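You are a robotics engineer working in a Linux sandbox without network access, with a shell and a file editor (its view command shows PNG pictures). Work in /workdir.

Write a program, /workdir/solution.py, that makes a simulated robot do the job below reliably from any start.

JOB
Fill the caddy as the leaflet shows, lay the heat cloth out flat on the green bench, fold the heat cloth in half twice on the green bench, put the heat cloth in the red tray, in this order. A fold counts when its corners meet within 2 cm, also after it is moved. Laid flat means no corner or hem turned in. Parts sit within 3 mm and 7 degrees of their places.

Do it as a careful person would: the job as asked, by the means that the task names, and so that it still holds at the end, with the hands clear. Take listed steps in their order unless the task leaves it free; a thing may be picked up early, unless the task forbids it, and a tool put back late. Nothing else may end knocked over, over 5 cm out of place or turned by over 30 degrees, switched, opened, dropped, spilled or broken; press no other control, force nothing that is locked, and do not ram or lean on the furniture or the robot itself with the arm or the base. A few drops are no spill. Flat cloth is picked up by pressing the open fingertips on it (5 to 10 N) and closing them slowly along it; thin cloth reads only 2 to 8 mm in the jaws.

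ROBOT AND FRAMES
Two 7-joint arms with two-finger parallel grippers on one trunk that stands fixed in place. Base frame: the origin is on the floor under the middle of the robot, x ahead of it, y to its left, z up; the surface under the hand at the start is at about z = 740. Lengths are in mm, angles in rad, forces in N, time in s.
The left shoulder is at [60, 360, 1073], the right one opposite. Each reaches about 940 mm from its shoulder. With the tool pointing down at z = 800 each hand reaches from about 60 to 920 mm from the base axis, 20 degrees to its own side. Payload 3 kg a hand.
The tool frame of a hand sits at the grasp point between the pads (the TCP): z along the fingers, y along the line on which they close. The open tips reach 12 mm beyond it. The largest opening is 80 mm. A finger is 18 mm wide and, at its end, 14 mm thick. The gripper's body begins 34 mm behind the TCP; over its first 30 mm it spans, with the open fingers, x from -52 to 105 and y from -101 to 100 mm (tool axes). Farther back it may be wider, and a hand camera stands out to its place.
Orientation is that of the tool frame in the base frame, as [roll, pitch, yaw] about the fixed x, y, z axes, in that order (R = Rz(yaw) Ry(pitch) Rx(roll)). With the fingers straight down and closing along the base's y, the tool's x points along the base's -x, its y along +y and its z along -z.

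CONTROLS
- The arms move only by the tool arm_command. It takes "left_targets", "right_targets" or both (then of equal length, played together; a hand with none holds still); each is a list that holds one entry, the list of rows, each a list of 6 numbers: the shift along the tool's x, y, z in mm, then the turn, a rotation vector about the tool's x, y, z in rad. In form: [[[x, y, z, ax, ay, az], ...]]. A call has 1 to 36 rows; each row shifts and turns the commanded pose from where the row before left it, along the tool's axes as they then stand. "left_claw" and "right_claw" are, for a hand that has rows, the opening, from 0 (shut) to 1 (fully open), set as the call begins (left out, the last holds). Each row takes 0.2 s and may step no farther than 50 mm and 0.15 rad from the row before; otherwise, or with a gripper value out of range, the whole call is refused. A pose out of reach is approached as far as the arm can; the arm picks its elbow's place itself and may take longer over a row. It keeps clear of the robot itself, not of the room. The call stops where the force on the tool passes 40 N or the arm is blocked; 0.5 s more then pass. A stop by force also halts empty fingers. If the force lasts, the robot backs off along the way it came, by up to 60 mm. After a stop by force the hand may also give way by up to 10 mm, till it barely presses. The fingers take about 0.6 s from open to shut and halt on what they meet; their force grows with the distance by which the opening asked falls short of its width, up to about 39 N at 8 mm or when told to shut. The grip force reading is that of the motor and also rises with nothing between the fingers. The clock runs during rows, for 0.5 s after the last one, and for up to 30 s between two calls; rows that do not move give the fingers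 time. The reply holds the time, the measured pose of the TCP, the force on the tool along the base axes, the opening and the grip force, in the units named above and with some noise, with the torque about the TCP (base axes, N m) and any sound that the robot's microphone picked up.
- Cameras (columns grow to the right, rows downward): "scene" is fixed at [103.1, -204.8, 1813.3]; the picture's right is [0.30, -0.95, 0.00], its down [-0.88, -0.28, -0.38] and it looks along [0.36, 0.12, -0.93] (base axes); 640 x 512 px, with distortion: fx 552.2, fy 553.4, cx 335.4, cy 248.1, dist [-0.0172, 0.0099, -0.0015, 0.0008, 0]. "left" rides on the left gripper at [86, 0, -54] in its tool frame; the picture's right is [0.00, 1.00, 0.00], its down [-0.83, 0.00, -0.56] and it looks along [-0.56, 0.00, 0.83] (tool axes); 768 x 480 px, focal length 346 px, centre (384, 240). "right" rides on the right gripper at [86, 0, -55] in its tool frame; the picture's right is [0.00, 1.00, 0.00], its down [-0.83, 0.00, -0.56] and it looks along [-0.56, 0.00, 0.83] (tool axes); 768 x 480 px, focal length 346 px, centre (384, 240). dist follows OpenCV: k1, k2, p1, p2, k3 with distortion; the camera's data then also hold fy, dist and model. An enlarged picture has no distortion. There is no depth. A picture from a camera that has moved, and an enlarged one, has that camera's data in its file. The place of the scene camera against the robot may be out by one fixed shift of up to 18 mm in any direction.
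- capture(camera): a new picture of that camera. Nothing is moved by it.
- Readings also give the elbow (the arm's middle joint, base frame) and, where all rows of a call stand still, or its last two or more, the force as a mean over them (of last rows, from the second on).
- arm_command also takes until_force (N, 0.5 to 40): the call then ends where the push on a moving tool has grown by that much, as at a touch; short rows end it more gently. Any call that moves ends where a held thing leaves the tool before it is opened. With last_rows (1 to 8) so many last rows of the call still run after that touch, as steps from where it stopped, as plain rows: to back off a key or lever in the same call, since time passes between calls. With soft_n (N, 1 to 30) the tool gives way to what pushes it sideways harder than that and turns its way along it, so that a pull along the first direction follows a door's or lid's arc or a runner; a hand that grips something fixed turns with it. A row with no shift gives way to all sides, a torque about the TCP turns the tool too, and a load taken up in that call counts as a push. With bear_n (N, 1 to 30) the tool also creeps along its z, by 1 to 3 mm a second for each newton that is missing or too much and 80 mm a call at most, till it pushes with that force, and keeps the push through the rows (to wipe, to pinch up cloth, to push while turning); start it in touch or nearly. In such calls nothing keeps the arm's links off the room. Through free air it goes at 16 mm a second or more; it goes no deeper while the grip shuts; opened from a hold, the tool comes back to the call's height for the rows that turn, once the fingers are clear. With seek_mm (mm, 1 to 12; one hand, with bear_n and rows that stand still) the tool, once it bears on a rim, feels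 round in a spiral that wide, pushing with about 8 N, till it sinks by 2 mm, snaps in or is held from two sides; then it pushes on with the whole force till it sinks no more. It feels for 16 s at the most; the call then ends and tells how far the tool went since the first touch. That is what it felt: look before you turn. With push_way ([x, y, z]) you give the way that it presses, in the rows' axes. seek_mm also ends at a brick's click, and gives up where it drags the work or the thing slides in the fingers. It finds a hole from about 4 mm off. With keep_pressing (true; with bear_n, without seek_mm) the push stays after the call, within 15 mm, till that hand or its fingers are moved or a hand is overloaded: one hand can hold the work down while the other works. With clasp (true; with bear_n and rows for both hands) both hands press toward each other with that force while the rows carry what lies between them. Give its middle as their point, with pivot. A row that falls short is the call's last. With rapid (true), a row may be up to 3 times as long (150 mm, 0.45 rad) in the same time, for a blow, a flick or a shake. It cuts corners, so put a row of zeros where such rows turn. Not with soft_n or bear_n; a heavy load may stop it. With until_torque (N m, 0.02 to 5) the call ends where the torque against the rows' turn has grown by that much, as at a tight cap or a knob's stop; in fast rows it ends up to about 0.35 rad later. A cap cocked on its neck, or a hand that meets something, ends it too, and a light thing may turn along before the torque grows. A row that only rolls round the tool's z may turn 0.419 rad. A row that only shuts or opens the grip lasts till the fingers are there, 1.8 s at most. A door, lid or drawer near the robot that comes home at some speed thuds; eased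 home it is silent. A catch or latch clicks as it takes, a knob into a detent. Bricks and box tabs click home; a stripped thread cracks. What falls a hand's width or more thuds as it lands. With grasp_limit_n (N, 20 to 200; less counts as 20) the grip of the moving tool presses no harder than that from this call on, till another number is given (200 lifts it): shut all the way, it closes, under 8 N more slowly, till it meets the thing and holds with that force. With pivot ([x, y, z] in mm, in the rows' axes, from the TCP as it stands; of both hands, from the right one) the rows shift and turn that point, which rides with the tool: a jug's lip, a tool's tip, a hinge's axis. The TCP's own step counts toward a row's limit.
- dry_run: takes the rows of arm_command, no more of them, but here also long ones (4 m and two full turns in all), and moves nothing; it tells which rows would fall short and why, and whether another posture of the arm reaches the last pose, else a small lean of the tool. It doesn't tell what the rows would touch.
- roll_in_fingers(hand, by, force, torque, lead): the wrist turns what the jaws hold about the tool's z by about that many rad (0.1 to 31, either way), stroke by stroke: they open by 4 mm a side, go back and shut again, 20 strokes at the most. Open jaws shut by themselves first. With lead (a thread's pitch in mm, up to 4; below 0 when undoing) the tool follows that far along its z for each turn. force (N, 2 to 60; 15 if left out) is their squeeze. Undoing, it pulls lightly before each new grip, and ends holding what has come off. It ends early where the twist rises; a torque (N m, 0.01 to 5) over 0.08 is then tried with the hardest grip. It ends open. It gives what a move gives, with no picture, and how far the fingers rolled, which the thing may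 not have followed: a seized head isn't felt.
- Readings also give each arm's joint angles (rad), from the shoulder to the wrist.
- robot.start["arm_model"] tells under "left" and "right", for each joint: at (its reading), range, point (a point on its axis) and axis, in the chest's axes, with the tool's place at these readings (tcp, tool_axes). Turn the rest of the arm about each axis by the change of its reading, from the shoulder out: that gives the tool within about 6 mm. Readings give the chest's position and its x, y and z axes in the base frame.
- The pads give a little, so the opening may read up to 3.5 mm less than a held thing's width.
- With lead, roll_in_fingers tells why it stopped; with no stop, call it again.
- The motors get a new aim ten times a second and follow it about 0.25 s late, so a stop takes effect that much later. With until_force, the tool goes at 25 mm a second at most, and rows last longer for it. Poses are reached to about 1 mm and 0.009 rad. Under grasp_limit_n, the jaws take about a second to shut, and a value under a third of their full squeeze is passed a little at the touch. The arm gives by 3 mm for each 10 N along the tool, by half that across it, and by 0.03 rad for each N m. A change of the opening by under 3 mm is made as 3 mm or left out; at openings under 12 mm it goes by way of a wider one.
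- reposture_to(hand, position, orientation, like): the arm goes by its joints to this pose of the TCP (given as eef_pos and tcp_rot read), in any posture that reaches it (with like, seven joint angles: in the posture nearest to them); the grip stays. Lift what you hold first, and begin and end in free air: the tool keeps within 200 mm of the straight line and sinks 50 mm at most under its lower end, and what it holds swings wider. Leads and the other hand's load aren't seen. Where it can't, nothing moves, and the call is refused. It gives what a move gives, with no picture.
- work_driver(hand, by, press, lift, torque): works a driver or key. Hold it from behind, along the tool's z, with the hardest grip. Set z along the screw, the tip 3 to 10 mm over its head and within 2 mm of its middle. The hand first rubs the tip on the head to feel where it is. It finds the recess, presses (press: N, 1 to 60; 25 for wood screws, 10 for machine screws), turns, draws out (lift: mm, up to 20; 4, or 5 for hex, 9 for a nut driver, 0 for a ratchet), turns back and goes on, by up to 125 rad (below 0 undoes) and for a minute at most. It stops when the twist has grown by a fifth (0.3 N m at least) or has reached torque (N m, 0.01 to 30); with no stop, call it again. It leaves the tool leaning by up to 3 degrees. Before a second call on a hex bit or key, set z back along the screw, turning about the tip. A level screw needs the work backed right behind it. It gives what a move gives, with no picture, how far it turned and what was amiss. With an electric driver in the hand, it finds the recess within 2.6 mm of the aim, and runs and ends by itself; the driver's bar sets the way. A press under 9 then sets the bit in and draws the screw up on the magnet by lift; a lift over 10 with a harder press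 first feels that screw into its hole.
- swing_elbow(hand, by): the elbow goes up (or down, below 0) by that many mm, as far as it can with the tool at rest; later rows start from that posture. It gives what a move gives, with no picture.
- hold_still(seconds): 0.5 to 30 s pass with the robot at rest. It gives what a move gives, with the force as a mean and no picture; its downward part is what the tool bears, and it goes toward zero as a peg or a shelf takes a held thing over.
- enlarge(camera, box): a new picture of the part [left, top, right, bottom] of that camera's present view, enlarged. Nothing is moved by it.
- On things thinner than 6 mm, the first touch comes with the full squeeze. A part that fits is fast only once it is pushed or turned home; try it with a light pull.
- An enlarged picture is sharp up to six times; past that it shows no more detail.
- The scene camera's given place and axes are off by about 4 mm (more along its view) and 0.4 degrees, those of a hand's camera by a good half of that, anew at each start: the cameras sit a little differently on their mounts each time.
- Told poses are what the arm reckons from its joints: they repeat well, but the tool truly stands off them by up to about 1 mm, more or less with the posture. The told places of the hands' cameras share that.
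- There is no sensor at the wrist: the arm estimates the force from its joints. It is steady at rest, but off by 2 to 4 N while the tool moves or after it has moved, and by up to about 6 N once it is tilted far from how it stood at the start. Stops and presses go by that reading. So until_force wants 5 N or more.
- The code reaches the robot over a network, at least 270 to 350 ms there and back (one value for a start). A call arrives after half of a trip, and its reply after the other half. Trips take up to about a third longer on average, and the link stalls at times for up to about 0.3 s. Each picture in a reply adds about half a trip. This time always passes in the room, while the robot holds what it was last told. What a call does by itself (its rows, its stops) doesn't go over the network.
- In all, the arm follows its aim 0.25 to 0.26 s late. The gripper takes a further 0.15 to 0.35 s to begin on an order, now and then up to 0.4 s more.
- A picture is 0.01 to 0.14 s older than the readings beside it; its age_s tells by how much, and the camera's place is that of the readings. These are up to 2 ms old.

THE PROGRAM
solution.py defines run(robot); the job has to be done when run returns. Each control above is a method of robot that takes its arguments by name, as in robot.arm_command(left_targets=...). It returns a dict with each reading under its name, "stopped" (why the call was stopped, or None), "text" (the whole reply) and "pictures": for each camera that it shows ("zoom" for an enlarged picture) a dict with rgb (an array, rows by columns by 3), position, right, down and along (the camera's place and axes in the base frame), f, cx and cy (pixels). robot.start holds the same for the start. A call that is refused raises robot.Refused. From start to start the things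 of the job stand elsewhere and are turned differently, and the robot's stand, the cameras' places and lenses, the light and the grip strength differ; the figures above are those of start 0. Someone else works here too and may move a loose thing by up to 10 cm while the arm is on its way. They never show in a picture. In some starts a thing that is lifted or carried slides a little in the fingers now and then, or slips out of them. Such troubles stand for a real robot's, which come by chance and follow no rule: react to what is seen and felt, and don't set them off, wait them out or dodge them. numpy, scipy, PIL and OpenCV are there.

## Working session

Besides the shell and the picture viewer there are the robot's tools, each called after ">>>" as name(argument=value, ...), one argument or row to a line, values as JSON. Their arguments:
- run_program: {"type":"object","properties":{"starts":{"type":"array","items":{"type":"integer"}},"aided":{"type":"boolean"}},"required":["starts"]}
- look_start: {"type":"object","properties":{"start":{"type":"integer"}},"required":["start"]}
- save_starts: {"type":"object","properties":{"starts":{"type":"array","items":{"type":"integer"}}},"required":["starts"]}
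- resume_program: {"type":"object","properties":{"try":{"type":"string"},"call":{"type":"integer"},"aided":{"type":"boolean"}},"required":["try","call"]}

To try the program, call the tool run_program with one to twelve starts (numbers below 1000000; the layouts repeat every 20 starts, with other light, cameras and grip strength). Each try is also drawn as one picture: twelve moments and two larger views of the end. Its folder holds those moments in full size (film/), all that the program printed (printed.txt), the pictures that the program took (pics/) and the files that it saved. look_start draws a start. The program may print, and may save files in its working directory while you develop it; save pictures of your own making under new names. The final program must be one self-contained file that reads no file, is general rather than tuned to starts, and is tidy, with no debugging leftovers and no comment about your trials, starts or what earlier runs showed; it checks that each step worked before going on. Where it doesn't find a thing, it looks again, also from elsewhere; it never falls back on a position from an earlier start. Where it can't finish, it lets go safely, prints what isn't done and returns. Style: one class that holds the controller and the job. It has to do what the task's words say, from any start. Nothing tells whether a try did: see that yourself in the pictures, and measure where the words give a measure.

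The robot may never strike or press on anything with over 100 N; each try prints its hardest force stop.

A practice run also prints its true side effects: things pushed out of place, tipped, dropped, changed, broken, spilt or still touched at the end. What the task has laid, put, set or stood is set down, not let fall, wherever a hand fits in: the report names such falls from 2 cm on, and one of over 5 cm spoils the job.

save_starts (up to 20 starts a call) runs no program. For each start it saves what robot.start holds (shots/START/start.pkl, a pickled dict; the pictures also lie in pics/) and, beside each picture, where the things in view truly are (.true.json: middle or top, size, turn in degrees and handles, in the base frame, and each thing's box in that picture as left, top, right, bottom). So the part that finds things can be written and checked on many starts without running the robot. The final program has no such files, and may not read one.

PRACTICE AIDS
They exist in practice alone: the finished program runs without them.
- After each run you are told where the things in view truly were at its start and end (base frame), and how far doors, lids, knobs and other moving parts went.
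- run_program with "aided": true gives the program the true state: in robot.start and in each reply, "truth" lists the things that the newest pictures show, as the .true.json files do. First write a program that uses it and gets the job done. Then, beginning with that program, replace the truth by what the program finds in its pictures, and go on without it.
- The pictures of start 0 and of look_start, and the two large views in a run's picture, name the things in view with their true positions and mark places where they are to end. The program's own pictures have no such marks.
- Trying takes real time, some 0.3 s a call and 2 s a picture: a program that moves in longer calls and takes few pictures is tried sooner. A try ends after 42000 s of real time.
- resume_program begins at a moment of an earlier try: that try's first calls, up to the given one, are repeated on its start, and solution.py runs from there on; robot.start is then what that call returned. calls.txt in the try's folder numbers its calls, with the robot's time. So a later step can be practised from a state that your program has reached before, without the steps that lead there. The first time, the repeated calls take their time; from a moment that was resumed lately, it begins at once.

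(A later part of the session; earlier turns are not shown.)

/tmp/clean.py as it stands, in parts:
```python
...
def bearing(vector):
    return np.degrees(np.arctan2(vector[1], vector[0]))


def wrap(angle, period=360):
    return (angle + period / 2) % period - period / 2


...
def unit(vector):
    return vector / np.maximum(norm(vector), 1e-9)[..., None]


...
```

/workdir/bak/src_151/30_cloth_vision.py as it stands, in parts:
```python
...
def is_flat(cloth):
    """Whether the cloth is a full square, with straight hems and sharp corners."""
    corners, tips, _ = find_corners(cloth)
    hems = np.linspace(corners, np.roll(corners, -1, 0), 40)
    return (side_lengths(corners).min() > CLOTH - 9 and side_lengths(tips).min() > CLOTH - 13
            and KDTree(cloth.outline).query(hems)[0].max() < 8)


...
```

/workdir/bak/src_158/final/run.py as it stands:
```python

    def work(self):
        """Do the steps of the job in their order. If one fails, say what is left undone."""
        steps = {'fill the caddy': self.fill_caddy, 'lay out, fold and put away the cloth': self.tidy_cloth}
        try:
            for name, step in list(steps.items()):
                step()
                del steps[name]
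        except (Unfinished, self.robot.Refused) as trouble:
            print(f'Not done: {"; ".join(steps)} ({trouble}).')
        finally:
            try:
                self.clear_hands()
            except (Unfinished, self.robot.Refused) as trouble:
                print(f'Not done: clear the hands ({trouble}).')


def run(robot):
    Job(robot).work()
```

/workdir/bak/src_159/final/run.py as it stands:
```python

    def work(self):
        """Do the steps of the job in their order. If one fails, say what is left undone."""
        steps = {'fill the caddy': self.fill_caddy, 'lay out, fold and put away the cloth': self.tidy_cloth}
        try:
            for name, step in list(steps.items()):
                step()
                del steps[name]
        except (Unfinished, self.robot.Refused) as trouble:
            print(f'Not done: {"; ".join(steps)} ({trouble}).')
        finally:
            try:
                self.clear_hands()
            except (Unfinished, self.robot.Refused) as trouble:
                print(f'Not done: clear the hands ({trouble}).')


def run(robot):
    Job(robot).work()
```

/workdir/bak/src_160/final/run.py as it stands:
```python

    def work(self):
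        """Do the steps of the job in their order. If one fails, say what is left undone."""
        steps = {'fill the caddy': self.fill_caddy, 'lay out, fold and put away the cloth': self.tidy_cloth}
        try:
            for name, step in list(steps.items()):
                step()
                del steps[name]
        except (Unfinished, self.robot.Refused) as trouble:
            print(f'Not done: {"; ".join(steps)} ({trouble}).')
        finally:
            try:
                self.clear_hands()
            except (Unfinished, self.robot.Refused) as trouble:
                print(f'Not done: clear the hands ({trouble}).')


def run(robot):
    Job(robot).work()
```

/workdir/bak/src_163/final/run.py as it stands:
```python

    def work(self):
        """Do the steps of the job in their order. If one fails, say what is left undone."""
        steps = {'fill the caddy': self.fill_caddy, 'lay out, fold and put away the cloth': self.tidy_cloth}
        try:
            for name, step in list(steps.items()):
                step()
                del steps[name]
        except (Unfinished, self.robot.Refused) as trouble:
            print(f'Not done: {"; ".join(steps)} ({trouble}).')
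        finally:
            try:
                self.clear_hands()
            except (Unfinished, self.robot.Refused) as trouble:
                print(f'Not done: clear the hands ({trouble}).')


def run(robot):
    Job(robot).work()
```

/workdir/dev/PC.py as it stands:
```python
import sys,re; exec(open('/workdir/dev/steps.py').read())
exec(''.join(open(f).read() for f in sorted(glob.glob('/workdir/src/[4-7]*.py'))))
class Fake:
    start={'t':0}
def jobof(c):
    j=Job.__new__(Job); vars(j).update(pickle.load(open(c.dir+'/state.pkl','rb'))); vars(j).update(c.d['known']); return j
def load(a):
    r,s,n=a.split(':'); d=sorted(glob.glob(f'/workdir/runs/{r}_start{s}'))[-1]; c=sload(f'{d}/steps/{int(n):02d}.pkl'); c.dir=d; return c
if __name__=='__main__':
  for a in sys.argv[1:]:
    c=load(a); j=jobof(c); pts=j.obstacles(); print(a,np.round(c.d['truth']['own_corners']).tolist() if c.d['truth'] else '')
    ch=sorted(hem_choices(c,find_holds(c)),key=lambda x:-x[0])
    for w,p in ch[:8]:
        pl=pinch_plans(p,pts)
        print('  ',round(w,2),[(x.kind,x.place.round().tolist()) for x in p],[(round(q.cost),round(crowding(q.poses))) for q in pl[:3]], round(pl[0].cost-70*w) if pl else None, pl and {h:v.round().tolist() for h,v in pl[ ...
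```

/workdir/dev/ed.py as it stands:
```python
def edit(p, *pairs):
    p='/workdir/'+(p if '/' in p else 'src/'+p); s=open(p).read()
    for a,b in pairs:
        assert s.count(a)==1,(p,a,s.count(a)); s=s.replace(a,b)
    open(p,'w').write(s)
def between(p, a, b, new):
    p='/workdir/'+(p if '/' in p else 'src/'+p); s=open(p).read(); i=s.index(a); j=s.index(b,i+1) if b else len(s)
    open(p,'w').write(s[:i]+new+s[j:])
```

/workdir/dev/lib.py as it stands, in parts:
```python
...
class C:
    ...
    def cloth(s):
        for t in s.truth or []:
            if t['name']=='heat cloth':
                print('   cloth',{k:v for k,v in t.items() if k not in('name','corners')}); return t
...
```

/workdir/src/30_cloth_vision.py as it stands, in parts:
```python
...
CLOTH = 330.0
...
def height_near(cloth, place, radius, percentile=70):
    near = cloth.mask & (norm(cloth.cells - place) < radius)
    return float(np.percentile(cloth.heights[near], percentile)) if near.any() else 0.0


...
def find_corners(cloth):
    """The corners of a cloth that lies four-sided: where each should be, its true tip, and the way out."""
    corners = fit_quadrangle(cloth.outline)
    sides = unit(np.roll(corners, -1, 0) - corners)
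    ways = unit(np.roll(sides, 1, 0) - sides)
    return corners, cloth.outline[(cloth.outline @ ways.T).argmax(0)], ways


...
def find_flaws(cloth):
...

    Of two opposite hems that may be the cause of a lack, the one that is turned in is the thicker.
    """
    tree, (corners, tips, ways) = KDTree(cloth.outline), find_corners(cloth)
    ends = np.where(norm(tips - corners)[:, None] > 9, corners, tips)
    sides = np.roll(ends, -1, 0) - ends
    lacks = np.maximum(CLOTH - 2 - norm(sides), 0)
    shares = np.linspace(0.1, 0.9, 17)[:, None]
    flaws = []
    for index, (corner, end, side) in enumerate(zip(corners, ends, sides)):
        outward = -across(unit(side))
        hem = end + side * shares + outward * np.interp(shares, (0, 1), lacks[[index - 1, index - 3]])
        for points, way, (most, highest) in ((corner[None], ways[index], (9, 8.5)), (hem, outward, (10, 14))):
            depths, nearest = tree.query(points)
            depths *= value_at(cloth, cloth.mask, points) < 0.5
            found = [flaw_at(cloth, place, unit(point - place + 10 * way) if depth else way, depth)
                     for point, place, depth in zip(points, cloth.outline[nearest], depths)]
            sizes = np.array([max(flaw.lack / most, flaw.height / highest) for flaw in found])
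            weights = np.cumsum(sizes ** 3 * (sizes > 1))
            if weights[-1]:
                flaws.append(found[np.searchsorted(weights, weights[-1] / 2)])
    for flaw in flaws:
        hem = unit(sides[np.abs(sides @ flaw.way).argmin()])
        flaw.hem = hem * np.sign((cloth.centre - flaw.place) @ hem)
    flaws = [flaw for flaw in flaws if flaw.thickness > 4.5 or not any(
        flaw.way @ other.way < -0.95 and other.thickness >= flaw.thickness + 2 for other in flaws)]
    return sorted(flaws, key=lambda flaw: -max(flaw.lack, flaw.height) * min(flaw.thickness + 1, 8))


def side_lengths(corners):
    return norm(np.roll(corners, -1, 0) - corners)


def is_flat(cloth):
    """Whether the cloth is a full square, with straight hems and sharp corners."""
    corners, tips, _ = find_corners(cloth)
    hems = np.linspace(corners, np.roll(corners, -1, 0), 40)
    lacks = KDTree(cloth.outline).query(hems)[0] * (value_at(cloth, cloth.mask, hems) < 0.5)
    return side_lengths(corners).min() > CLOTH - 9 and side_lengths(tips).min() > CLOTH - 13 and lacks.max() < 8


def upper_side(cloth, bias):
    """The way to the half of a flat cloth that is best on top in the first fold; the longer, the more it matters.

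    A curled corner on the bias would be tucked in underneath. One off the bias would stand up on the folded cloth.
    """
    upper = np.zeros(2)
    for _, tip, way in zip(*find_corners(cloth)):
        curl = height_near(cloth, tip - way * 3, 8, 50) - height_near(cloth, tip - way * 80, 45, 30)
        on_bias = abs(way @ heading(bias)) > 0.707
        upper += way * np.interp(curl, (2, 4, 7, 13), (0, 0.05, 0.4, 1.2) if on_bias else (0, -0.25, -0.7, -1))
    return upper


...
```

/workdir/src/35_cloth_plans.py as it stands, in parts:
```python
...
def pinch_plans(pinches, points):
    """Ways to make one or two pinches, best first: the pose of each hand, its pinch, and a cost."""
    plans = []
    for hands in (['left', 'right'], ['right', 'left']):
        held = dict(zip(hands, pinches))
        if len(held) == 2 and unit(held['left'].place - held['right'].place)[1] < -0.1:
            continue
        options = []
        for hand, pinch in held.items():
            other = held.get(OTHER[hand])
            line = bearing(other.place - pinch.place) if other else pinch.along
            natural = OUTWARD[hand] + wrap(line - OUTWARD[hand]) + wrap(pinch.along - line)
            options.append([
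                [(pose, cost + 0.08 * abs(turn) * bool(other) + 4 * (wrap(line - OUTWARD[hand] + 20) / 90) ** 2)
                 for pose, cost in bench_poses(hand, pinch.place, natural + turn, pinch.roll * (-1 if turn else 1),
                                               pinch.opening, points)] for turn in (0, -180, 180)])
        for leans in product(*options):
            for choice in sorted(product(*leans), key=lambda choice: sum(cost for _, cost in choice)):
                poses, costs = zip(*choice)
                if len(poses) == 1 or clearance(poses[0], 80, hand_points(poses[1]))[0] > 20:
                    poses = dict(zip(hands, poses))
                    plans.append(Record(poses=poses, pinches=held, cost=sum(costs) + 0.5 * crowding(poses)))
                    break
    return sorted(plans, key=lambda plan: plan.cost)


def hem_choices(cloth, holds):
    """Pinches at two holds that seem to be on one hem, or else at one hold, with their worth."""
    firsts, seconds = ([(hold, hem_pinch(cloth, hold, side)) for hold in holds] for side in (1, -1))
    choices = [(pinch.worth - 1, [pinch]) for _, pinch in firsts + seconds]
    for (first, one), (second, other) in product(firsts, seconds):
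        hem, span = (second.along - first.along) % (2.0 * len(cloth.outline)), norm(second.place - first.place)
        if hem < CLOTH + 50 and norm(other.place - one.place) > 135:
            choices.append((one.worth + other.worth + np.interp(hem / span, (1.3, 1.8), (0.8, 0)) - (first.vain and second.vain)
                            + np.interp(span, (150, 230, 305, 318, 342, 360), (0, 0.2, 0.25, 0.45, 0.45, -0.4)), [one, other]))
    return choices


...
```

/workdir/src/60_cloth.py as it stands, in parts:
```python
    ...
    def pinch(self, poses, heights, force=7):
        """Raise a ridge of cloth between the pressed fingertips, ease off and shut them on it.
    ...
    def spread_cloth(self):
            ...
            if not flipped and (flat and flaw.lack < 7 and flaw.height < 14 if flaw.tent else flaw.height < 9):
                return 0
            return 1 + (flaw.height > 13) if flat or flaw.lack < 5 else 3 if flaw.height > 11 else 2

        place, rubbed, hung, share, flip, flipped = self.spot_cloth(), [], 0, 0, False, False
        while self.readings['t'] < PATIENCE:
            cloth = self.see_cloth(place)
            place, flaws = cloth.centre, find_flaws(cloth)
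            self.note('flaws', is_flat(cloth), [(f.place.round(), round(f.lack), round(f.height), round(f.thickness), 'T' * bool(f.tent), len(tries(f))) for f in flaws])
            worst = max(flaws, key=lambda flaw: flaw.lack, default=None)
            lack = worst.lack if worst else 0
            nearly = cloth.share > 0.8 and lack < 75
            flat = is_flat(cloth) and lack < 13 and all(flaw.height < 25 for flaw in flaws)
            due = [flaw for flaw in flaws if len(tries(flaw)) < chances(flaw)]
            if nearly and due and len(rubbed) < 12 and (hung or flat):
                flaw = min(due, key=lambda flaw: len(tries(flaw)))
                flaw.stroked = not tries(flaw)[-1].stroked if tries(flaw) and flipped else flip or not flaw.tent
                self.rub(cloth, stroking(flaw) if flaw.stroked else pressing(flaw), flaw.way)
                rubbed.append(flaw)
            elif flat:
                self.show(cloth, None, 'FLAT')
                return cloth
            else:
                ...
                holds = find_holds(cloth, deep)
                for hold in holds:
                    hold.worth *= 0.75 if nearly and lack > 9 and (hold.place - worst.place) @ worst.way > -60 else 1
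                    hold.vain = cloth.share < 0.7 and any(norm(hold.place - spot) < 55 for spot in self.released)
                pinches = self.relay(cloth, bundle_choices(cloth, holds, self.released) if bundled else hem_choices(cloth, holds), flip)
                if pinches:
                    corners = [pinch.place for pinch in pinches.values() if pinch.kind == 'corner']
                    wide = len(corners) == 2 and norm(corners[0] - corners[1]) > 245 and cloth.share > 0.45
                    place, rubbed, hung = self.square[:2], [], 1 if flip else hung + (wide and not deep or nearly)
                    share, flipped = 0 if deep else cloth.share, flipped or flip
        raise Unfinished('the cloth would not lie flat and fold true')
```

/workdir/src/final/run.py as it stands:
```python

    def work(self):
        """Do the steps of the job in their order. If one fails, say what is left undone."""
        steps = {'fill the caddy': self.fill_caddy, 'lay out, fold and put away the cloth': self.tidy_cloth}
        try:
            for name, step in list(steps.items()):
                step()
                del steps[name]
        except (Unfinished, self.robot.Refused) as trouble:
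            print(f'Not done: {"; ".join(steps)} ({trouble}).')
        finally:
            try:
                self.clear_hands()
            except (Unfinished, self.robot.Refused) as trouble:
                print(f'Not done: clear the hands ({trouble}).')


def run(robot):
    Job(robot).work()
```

```bash
cd /workdir && cp -r src bak/src_166 && cat > /tmp/e.py <<'E'
import sys; sys.path.insert(0,'/workdir/dev')
from ed import *
edit('src/35_cloth_plans.py',
("""if len(held) == 2 and unit(held['left'].place - held['right'].place)[1] < -0.1:""","""if len(held) == 2 and unit(held['left'].place - held['right'].place)[1] < -0.3:"""),
("""    \"\"\"Pinches at two holds that seem to be on one hem, or else at one hold, with their worth.\"\"\"
""","""    \"\"\"Pinches at two holds that seem to be on one hem, or else at one hold, with their worth.

    On a cloth that lies open, a pinch askew of that hem would twist its corner over.
    \"\"\"
"""),
("""            choices.append((one.worth + other.worth + np.interp(hem / span, (1.3, 1.8), (0.8, 0)) - (first.vain and second.vain)
""","""            askew = max(abs(wrap(pinch.along - bearing(other.place - one.place), 180)) for pinch in (one, other))
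            vain = first.vain and second.vain or cloth.share > 0.75 and askew > 45
            choices.append((one.worth + other.worth + np.interp(hem / span, (1.3, 1.8), (0.8, 0)) - vain
"""))
edit('src/30_cloth_vision.py',
("""    flaws = []
    for index, (corner, end, side)""","""    at_corners, at_hems = [], []
    for index, (corner, end, side)"""),
("""        for points, way, (most, highest) in ((corner[None], ways[index], (9, 8.5)), (hem, outward, (10, 14))):""",
 """        for flaws, points, way, most, highest in ((at_corners, corner[None], ways[index], 8, 8.5), (at_hems, hem, outward, 10, 14)):"""),
("""    for flaw in flaws:
        hem = unit(sides[np.abs(sides @ flaw.way).argmin()])
        flaw.hem = hem * np.sign((cloth.centre - flaw.place) @ hem)
    flaws = [flaw for flaw in flaws if flaw.thickness > 4.5 or not any(
        flaw.way @ other.way < -0.95 and other.thickness >= flaw.thickness + 2 for other in flaws)]
""","""    for flaw in at_corners:  # a tip that stands upright is too thin to show its height
        flaw.height = max(flaw.height, 9.5 * (8 < flaw.lack < 15))
    flaws = at_corners + [flaw for flaw in at_hems if flaw.thickness > 4.5 or not any(
        flaw.way @ other.way < -0.95 and other.thickness >= flaw.thickness + 2 for other in at_hems)]
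    for flaw in flaws:
        hem = unit(sides[np.abs(sides @ flaw.way).argmin()])
        flaw.hem = hem * np.sign((cloth.centre - flaw.place) @ hem)
"""),
("""def is_flat(cloth):
    \"\"\"Whether the cloth is a full square, with straight hems and sharp corners.\"\"\"""",
"""def is_flat(cloth, blunt):
    \"\"\"Whether the cloth is a full square, with straight hems, and corners that a curl makes no more than so blunt.\"\"\""""),
("""    return side_lengths(corners).min() > CLOTH - 9 and side_lengths(tips).min() > CLOTH - 13 and lacks.max() < 8
""","""    return (side_lengths(corners).min() > CLOTH - 9 and side_lengths(tips).min() > CLOTH - 13
            and lacks.max() < blunt and lacks[3:-3].max() < 8.5)
"""),
("""    for _, tip, way in zip(*find_corners(cloth)):
        curl = height_near(cloth, tip - way * 3, 8, 50) - height_near(cloth, tip - way * 80, 45, 30)
""","""    for corner, tip, way in zip(*find_corners(cloth)):
        curl = max(height_near(cloth, tip - way * 3, 8, 50) - height_near(cloth, tip - way * 80, 45, 30),
                   11 * ((corner - tip) @ way > 8))
"""))
edit('src/60_cloth.py',
("self.note('flaws', is_flat(cloth),","self.note('flaws', is_flat(cloth, 8),"),
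("flat = is_flat(cloth) and lack < 13 and","flat = is_flat(cloth, 14 if rubbed else 8) and lack < 14 and"),
("and (hung or flat):","and (hung >= 1 + (lack > 30 and not flip) or flat):"),
("hung + (wide and not deep or nearly)","hung + (wide and not deep or nearly / 2)"))
E
python /tmp/e.py && python dev/PC.py 166:481:2 166:482:3 166:482:4 166:482:5 166:487:4 163:472:3 163:467:4 163:473:16 | cut -c1-260 | awk '/^1/{n=0} n++<5'; grep -n "def room_at" -A12 src/50_caddy.py
```

```text
166:481:2 [[467.0, 154.0, 741.0], [342.0, -112.0, 741.0], [657.0, -163.0, 741.0], [652.0, 94.0, 741.0]]
   3.23 [('corner', [367.0, -102.0]), ('corner', [636.0, -145.0])] [(35, 54), (43, 65), (50, 54)] -191 {'right': [367.0, -103.0, 753.0, -8.0, 0.0, 2.0], 'left': [634.0, -146.0, 754.0, -190.0, 8.0, -2.0]}
   2.65 [('hem', [365.0, -103.0]), ('corner', [636.0, -145.0])] [(35, 53), (42, 65), (49, 53)] -151 {'right': [365.0, -103.0, 753.0, -13.0, 0.0, 2.0], 'left': [634.0, -146.0, 754.0, -190.0, 8.0, -2.0]}
   2.64 [('hem', [378.0, -104.0]), ('corner', [636.0, -145.0])] [(39, 61), (46, 72), (53, 61)] -146 {'right': [378.0, -105.0, 753.0, -10.0, 0.0, 2.0], 'left': [634.0, -146.0, 754.0, -190.0, 8.0, -2.0]}
   2.63 [('corner', [367.0, -102.0]), ('hem', [636.0, -146.0])] [(35, 54), (43, 65), (49, 54)] -149 {'right': [367.0, -103.0, 753.0, -8.0, 0.0, 2.0], 'left': [635.0, -146.0, 754.0, -190.0, 8.0, -2.0]}
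166:482:3 [[489.0, 187.0, 747.0], [403.0, -124.0, 741.0], [734.0, -154.0, 753.0], [707.0, 100.0, 741.0]]
   3.23 [('corner', [429.0, -113.0]), ('corner', [711.0, -145.0])] [(41, 55), (51, 81), (56, 55)] -185 {'right': [429.0, -113.0, 753.0, -8.0, 0.0, 2.0], 'left': [704.0, -145.0, 756.0, -181.0, 32.0, -2.0]}
   3.06 [('corner', [475.0, 163.0]), ('corner', [419.0, -100.0])] [(0, 0), (14, 0)] -214 {'left': [475.0, 163.0, 753.0, -142.0, 0.0, 2.0], 'right': [418.0, -100.0, 753.0, 85.0, 0.0, -2.0]}
   2.74 [('corner', [429.0, -113.0]), ('hem', [716.0, -145.0])] [(40, 52), (50, 79), (54, 52)] -152 {'right': [429.0, -113.0, 753.0, -8.0, 0.0, 2.0], 'left': [710.0, -146.0, 756.0, -177.0, 32.0, -2.0]}
   2.68 [('hem', [431.0, -113.0]), ('corner', [711.0, -145.0])] [(42, 56), (51, 82), (56, 56)] -146 {'right': [431.0, -113.0, 753.0, -8.0, 0.0, 2.0], 'left': [704.0, -145.0, 756.0, -181.0, 32.0, -2.0]}
166:482:4 [[491.0, 179.0, 743.0], [393.0, -122.0, 741.0], [712.0, -163.0, 753.0], [704.0, 100.0, 741.0]]
   2.97 [('corner', [421.0, -113.0]), ('corner', [689.0, -154.0])] [(44, 64), (49, 78), (58, 64)] -164 {'right': [421.0, -114.0, 753.0, -1.0, 0.0, 2.0], 'left': [684.0, -154.0, 756.0, -186.0, 24.0, -2.0]}
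   2.59 [('corner', [702.0, -140.0]), ('corner', [728.0, 88.0])] [(0, 0), (23, 0)] -181 {'right': [703.0, -140.0, 753.0, 80.0, 0.0, 2.0], 'left': [728.0, 88.0, 753.0, -83.0, 0.0, -2.0]}
   2.59 [('corner', [479.0, 156.0]), ('corner', [409.0, -100.0])] [(0, 0), (14, 0)] -181 {'left': [479.0, 157.0, 753.0, -146.0, 0.0, 2.0], 'right': [409.0, -100.0, 753.0, 84.0, 0.0, -2.0]}
   2.52 [('hem', [434.0, -115.0]), ('corner', [689.0, -154.0])] [(48, 71), (52, 83), (62, 71)] -129 {'right': [434.0, -115.0, 753.0, -7.0, 0.0, 2.0], 'left': [684.0, -154.0, 756.0, -186.0, 24.0, -2.0]}
166:482:5 [[697.0, 214.0, 741.0], [443.0, 101.0, 760.0], [408.0, -159.0, 749.0], [730.0, -112.0, 755.0]]
   2.83 [('corner', [675.0, 197.0]), ('hem', [407.0, 95.0])] [(37, 32), (51, 32)] -162 {'left': [678.0, 198.0, 755.0, 12.0, 16.0, -2.0], 'right': [406.0, 95.0, 753.0, 54.0, 0.0, -2.0]}
   2.8 [('corner', [722.0, -86.0]), ('corner', [686.0, 189.0])] [(10, 0), (25, 0)] -186 {'right': [722.0, -86.0, 753.0, 104.0, 0.0, 2.0], 'left': [687.0, 183.0, 756.0, -81.0, 32.0, -2.0]}
   2.8 [('hem', [446.0, 153.0]), ('corner', [418.0, -135.0])] [(0, 0), (15, 0), (19, 0)] -196 {'left': [446.0, 153.0, 753.0, -121.0, 0.0, 2.0], 'right': [418.0, -135.0, 753.0, 96.0, 0.0, -2.0]}
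   2.75 [('corner', [429.0, -143.0]), ('corner', [711.0, -102.0])] [(12, 5), (26, 5), (26, 5)] -180 {'right': [429.0, -144.0, 753.0, 9.0, 0.0, 2.0], 'left': [706.0, -103.0, 756.0, -172.0, 24.0, -2.0]}
166:487:4 [[321.0, -21.0, 741.0], [631.0, -60.0, 760.0], [638.0, -368.0, 753.0], [365.0, -268.0, 746.0]]
   2.75 [('hem', [622.0, -59.0]), ('corner', [345.0, -36.0])] [(31, 51), (35, 49), (45, 51)] -162 {'left': [623.0, -58.0, 753.0, -222.0, 0.0, 2.0], 'right': [345.0, -36.0, 753.0, 0.0, 0.0, -2.0]}
   2.72 [('hem', [632.0, -66.0]), ('corner', [345.0, -36.0])] [(32, 42), (32, 52), (46, 42)] -159 {'right': [632.0, -66.0, 753.0, 130.0, 0.0, 2.0], 'left': [345.0, -36.0, 753.0, -0.0, 0.0, -2.0]}
   2.67 [('corner', [624.0, -346.0]), ('hem', [632.0, -66.0])] [(0, 0), (15, 0), (15, 0)] -186 {'right': [625.0, -346.0, 753.0, 90.0, 0.0, 2.0], 'left': [632.0, -66.0, 753.0, -50.0, 0.0, -2.0]}
   2.6 [('corner', [335.0, -46.0]), ('hem', [373.0, -292.0])] [(1, 0), (15, 0)] -182 {'left': [335.0, -46.0, 753.0, -88.0, 0.0, 2.0], 'right': [373.0, -292.0, 753.0, 124.0, 0.0, -2.0]}
163:472:3 [[340.0, 57.0, 741.0], [335.0, -271.0, 741.0], [636.0, -247.0, 741.0], [586.0, 44.0, 768.0]]
   2.74 [('corner', [348.0, 28.0]), ('corner', [343.0, -244.0])] [(0, 0), (15, 0)] -192 {'left': [347.0, 28.0, 753.0, -105.0, 0.0, 2.0], 'right': [342.0, -244.0, 753.0, 112.0, 0.0, -2.0]}
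   2.63 [('corner', [348.0, 28.0]), ('hem', [337.0, -214.0])] [(0, 0), (17, 0)] -184 {'left': [347.0, 28.0, 753.0, -105.0, 0.0, 2.0], 'right': [337.0, -214.0, 753.0, 96.0, 0.0, -2.0]}
   2.62 [('corner', [348.0, 28.0]), ('hem', [336.0, -200.0])] [(0, 0), (17, 0)] -183 {'left': [347.0, 28.0, 753.0, -105.0, 0.0, 2.0], 'right': [336.0, -200.0, 753.0, 97.0, 0.0, -2.0]}
   2.61 [('corner', [348.0, 28.0]), ('hem', [338.0, -227.0])] [(0, 0), (15, 0)] -183 {'left': [347.0, 28.0, 753.0, -105.0, 0.0, 2.0], 'right': [338.0, -227.0, 753.0, 99.0, 0.0, -2.0]}
163:467:4 [[348.0, 21.0, 741.0], [368.0, -306.0, 741.0], [676.0, -296.0, 741.0], [639.0, 21.0, 751.0]]
   2.83 [('corner', [365.0, -4.0]), ('corner', [379.0, -279.0])] [(1, 0), (15, 0)] -197 {'left': [365.0, -4.0, 753.0, -90.0, 0.0, 2.0], 'right': [379.0, -279.0, 753.0, 106.0, 0.0, -2.0]}
   2.67 [('corner', [365.0, -4.0]), ('hem', [380.0, -286.0])] [(1, 0), (15, 0)] -186 {'left': [365.0, -4.0, 753.0, -90.0, 0.0, 2.0], 'right': [380.0, -286.0, 753.0, 111.0, 0.0, -2.0]}
   2.64 [('corner', [365.0, -4.0]), ('hem', [377.0, -263.0])] [(1, 0), (15, 0)] -184 {'left': [365.0, -4.0, 753.0, -90.0, 0.0, 2.0], 'right': [377.0, -263.0, 753.0, 94.0, 0.0, -2.0]}
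   2.63 [('corner', [365.0, -4.0]), ('hem', [377.0, -249.0])] [(1, 0), (15, 0)] -183 {'left': [365.0, -4.0, 753.0, -90.0, 0.0, 2.0], 'right': [376.0, -249.0, 753.0, 93.0, 0.0, -2.0]}
163:473:16 [[391.0, -381.0, 741.0], [699.0, -255.0, 741.0], [582.0, 50.0, 752.0], [276.0, -77.0, 741.0]]
   3.1 [('corner', [410.0, -355.0]), ('corner', [671.0, -250.0])] [] None []
   3.1 [('corner', [678.0, -236.0]), ('corner', [576.0, 27.0])] [] None []
   2.76 [('corner', [293.0, -97.0]), ('corner', [395.0, -349.0])] [(2, 0), (16, 0), (16, 0)] -191 {'left': [293.0, -98.0, 753.0, -67.0, 0.0, 2.0], 'right': [394.0, -349.0, 753.0, 115.0, 0.0, -2.0]}
   2.7 [('corner', [564.0, 34.0]), ('corner', [298.0, -75.0])] [(8, 0), (19, 0), (22, 0)] -182 {'left': [564.0, 34.0, 753.0, -160.0, 0.0, 2.0], 'right': [298.0, -75.0, 753.0, 39.0, 0.0, -2.0]}
32:    def room_at(self, cells):
33-        """How far places are from the caddy, the leaflet and the tray."""
34-        return np.min([gap(box(self.caddy, np.negative(CADDY_HALF), CADDY_HALF), cells),
35-                       gap(box(self.leaflet, (0, -210), (193, 210)), cells),
36-                       gap(box(self.tray, (-115, -115), (115, 115)), cells)], 0)
37-
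38-    def find_loose(self, views, names):
39-        """Find the named parts where they stand on the bench."""
40-        cells = grid((200, -400), (900, 720), 2.5).reshape(-1, 2)
41-        cells = cells[(gap(self.bench, cells) < 0) & (self.room_at(cells) > 8)]
42-        for view in views:
43-            mount(view, self.cameras['left'].error)
44-        self.loose = [Record(name=name, pose=pose, sure=score > 0.5 and not self.failed_at(pose))
```

```bash
cd /workdir && ls && wc -l src/*.py && cat build.sh
```

```text
__pycache__
bak
build.sh
data
dev
pics
runs
shots
solution.py
src
start0
v
   504 src/10_vision.py
   171 src/20_hand.py
   268 src/30_cloth_vision.py
   448 src/35_cloth_plans.py
   200 src/40_control.py
   328 src/50_caddy.py
   345 src/60_cloth.py
   207 src/70_fold.py
  2471 total
#!/bin/bash
# build.sh [dev-run-file]
cd /workdir
if [ -n "$1" ]; then cat src/*.py dev/hooks.py dev/$1.py > solution.py
else cat src/*.py src/final/run.py | grep -vE '^\s*(self\.(note|show|stack|report)\(|save_state\(|cloth\.views = )' > solution.py; fi
python -m py_compile solution.py && wc -l solution.py
```

```bash
cd /workdir && cat src/70_fold.py
```

```text
    # ------------------------------------------------------------ folding the cloth

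    def halve(self, cloth):
        """Make the first fold: lift the cloth by its middle line and lay the hanging halves down together.

        The line is the one after which the second fold draws the lowest layer along the bias.
        Gives the pose at which it was laid, which points at the crease. None if it failed.
        """
        hands, bias = list(SHOULDERS), self.square[2] + self.bias
        upper, lengthwise = upper_side(cloth, bias), bias - drawing_twist(self.bench)
        middles = find_middles(cloth)[0]
        plan = self.approach(halving_plans(middles, upper, lengthwise, self.free_room, self.obstacles(), self.quarterings))
        self.show(cloth, plan, 'HALVE')
        if plan is None:
            self.relay(cloth, hem_choices(cloth, find_holds(cloth)))
            return None
        self.note('halve to', plan.place, self.mark('inner', plan.place[2] - plan.turn))
        if len(self.pinch(plan.poses, dict.fromkeys(hands, 4))) < 2:
            self.undo_pinch(plan.poses, 45)
            self.rise(hands)
            self.move(plan.back)
            return None
        if not self.lead_in_legs(plan.paths, ((1, 15, 0), (2, 25, 4), (2, 35, 0), (2, 18, 0))):
            self.put_cloth_down()
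            return None
        self.grip(hands, 30, rows=2)
        self.move({hand: path[7] for hand, path in plan.paths.items()}, step=5)
        self.grip(hands, 0, rows=2)
        self.move({hand: path[8:] for hand, path in plan.paths.items()}, step=3)
        self.note('ironed', self.truth(), [self.width(h) for h in hands])
        self.release(hands, 14)
        return plan.place

    def loosen(self, hand):
        """Ease the grip on a ridge of cloth till it is light."""
        for _ in range(3):
            for opening in (12, 4.4):
                self.grip([hand], opening, rows=3)
                self.readings = self.robot.hold_still(seconds=1.5)
            self.note('soft', self.width(hand), self.readings[hand + '_finger_force'])
            if self.readings[hand + '_finger_force'] < 14:
                break

    def quarterings(self, middle, inward):
        """Ways to make the second fold, from the middle of the first crease and the way in from there."""
        tracks = drawing_tracks(self.bench, self.tray_home, self.room_at)
        return islice(quartering_plans(middle, inward, drawing_twist(self.bench), tracks, self.obstacles()), 60)

    def quarter(self, cloth, crease):
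        """Make the second fold, with one hand at the first crease, where a pinch takes both layers.

        The grip is light, so that the layers can settle on each other.
        Gives the pose at which it ends, beside the tray's own place and pointing at it. None if it failed.
        """
        hands, (middle, inward) = ['right'], side_toward(cloth, crease)
        plan = self.approach(self.quarterings(middle, inward))
        self.show(cloth, plan, 'QUARTER')
        if plan is None:
            return None
        self.note('quarter to', plan.place, plan.poses['right'], plan.lay[0], self.mark('lower', plan.poses['right'][3] - plan.lay[-1][3] + plan.place[2], plan))
        for nearer, force in ((0, 7), (4, 9), (7, 7)):
            poses = {'right': plan.poses['right'] - np.r_[inward * nearer, 0, 0, 0, 0]}
            if self.pinch(poses, {'right': 10}, force) and 2.8 < self.width('right') < 6.5:
                break
            self.undo_pinch(poses, 42)
        else:
            self.rise(hands)
            return None
        self.loosen('right')
        legs = (2, 16, 0), (1, 25, 6), (len(plan.lay) - 13, 12, 2), (12, 15, 0), (5, 4, 3)
        if not self.lead_in_legs(plan.paths, legs):
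            self.put_cloth_down()
            return None
        self.stack(0)
        self.release(hands, 18)
        self.note('quartered', self.truth())
        return plan.place

    def in_tray(self, points):
        return np.abs(turned(points - self.tray[:2], -self.tray[2])).max() < 118

    def see_corner(self, corner, hand):
        """How ragged a loose corner of the folded cloth is, from straight above."""
        view = self.look_from(corner.place, 1230, 34, LOOKING[hand], at(corner.place, BENCH), 105, hand)
        for thing in self.things():
            hide(view, thing)
        self.note('ragged', self.nv, corner.place.round(), round(bearing(corner.way)), raggedness(view, corner, 4 * self.in_tray(corner.place)), corner.height)
        return raggedness(view, corner, 4 * self.in_tray(corner.place))

    def see_folded(self, place, layers, most, stroke=True):
        """The cloth that lies at a pose in so many layers, or None if a loose corner is more ragged than the most.

        Loose corners that stand up are first stroked down.
        """
        cloth = self.see_cloth(place[:2])
        self.report(cloth, 2 * CLOTH / layers, place[2])
        if not is_oblong(cloth, 2 * CLOTH / layers):
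            return None
        corners = loose_corners(cloth, place[2])
        curls = [corner for corner in corners if stroke and corner.height > 12]
        for curl in curls:
            flaw = Record(place=curl.place - curl.way * 8, way=curl.way, lack=12)
            self.rub(cloth, stroking(flaw) + (0, 0, layers - 1), curl.way)
        if curls:
            return self.see_folded(place, layers, most, False)
        return cloth if all(self.see_corner(corner, self.viewer(place[:2])) < most for corner in corners) else None

    def stow(self, cloth, angle, again):
        """Take the folded cloth by the fin at its closed corner, and draw it over the rim into the tray.

        First the tray is brought back, as far as it leaves room for the fingers.
        Gives the pose at which the cloth should then lie, which points at the closed corner.
        """
        corners, twist = fit_quadrangle(cloth.outline), drawing_twist(self.bench)
        corner, outward = corners[(corners @ heading(angle)).argmax()], -side_toward(cloth, angle + twist)[1]
        angle = bearing(outward) - twist
        foot = corner - heading(angle - twist) * 19 - outward * 14
        self.note('fin', foot, 'corner', corner, 'angle', angle)
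        self.slide_tray(np.clip(self.tray_home[1] + 136 - min(corner[1], foot[1] + 46 * outward[1]), 0, 52))
        plan = self.approach(stowing_plans(foot, outward, angle, self.tray, again))
        self.show(cloth, plan, 'STOW')
        if plan is None:
            return np.append(cloth.centre, angle)
        pose, path = plan.poses['right'], plan.paths['right']
        if all(self.move({'right': pose + (0, 0, rise, 0, 0, 0)}, step=step) for rise, step in ((25, 20), (4, 5))):
            for opening, out, rise in ((36, 5, 4), (36, 5, 0), (24, 0, 0), (13, -5, 0)):
                self.move({'right': pose + np.r_[outward * out, rise, 0, 0, 0]}, step=3, opening=opening, rest=1)
            self.move({'right': plan.grip}, step=3, rest=1)
            self.shut(['right'])
            self.note('fin held', self.width('right'), self.truth())
        if self.has_cloth('right') and self.width('right') > 2.8:
            if self.move({'right': path[:-1]}, step=16) and self.has_cloth('right'):
                self.move({'right': path[-1]}, step=6, rest=1)
        self.note('drawn', self.width('right'), self.truth(), path[-1])
        end = self.pose('right')
        angle += end[3] - plan.grip[3]
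        self.release(['right'], 18)
        return np.append(end[:2] - heading(angle) * 95, angle)

    def slide_tray(self, aside):
        """Push the tray with the open fingers, till it stands so far to the right of its own place.

        They push its left wall, or, for a short way back, its right one from outside, leaning away from the hand rail.
        """
        for _ in range(3):
            shift = turned(self.tray_home[:2] - (0, aside) - self.tray[:2], -self.tray[2])[1]
            if abs(shift) < 9:
                return
            way, wall = np.sign(shift), -113 if shift > 0 and self.tray[1] > self.tray_home[1] - 65 else 113
            start, end, clear = (tool_pose(placed((0, wall - 11 * way + y), self.tray), BENCH + 26, self.tray[2] + 90,
                                           18 * (wall < 0)) for y in (-14 * way, shift, shift - 8 * way))
            for hand in SHOULDERS:
                self.park(hand)
            self.reach('right', raised(start, 830), 930, 70)
            if self.move({'right': start}, step=5, until_force=10):
                self.move({'right': [end, clear]}, step=8)
            self.rise(['right'])
            self.see_tray()
            self.note('tray', self.tray, self.tray_home, aside)

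    def make_room(self):
        """Slide the tray aside for a while, and choose where to spread the cloth."""
        self.slide_tray(90)
        self.square = work_square(self.free_room, self.obstacles())
        self.note('square', self.square, self.tray)

    def fold_and_stow(self, cloth):
        """Fold the flat cloth twice and put it in the tray. False as soon as a step has gone wrong."""
        place = self.halve(cloth)
        if place is None:
            return False
        cloth = self.see_folded(place, 2, 26, stroke=False)
        end = cloth and self.quarter(cloth, place[2])
        if end is not None:
            place = end
            for moves in range(4):
                cloth = self.see_folded(place, 4, 24, stroke=not moves)
                if cloth is None:
                    break
                if self.in_tray(cloth.outline):
                    return True
                if moves < 3:
                    place = self.stow(cloth, place[2], moves > 0)
        self.unfold(place)
        return False

    def tidy_cloth(self):
        """Spread the cloth, fold it twice and put it in the tray. After a mishap, spread it anew."""
        self.see_tray()
        for hand in SHOULDERS:
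            self.align_camera(hand)
        self.see_tray()
        self.tray_home = self.tray
        self.make_room()
        while not self.fold_and_stow(self.spread_cloth()):
            print('A fold did not come out true. Spreading the cloth anew.')

    def clear_hands(self):
        """Set down whatever is still held, bring the tray back to its place, and take the hands away."""
        if self.square is not None:
            self.put_cloth_down()
            self.slide_tray(0)
        elif self.held and self.holds(self.held):
            self.set_down(self.held, self.pose('left')[4])
        for hand in SHOULDERS:
            self.park(hand)
```

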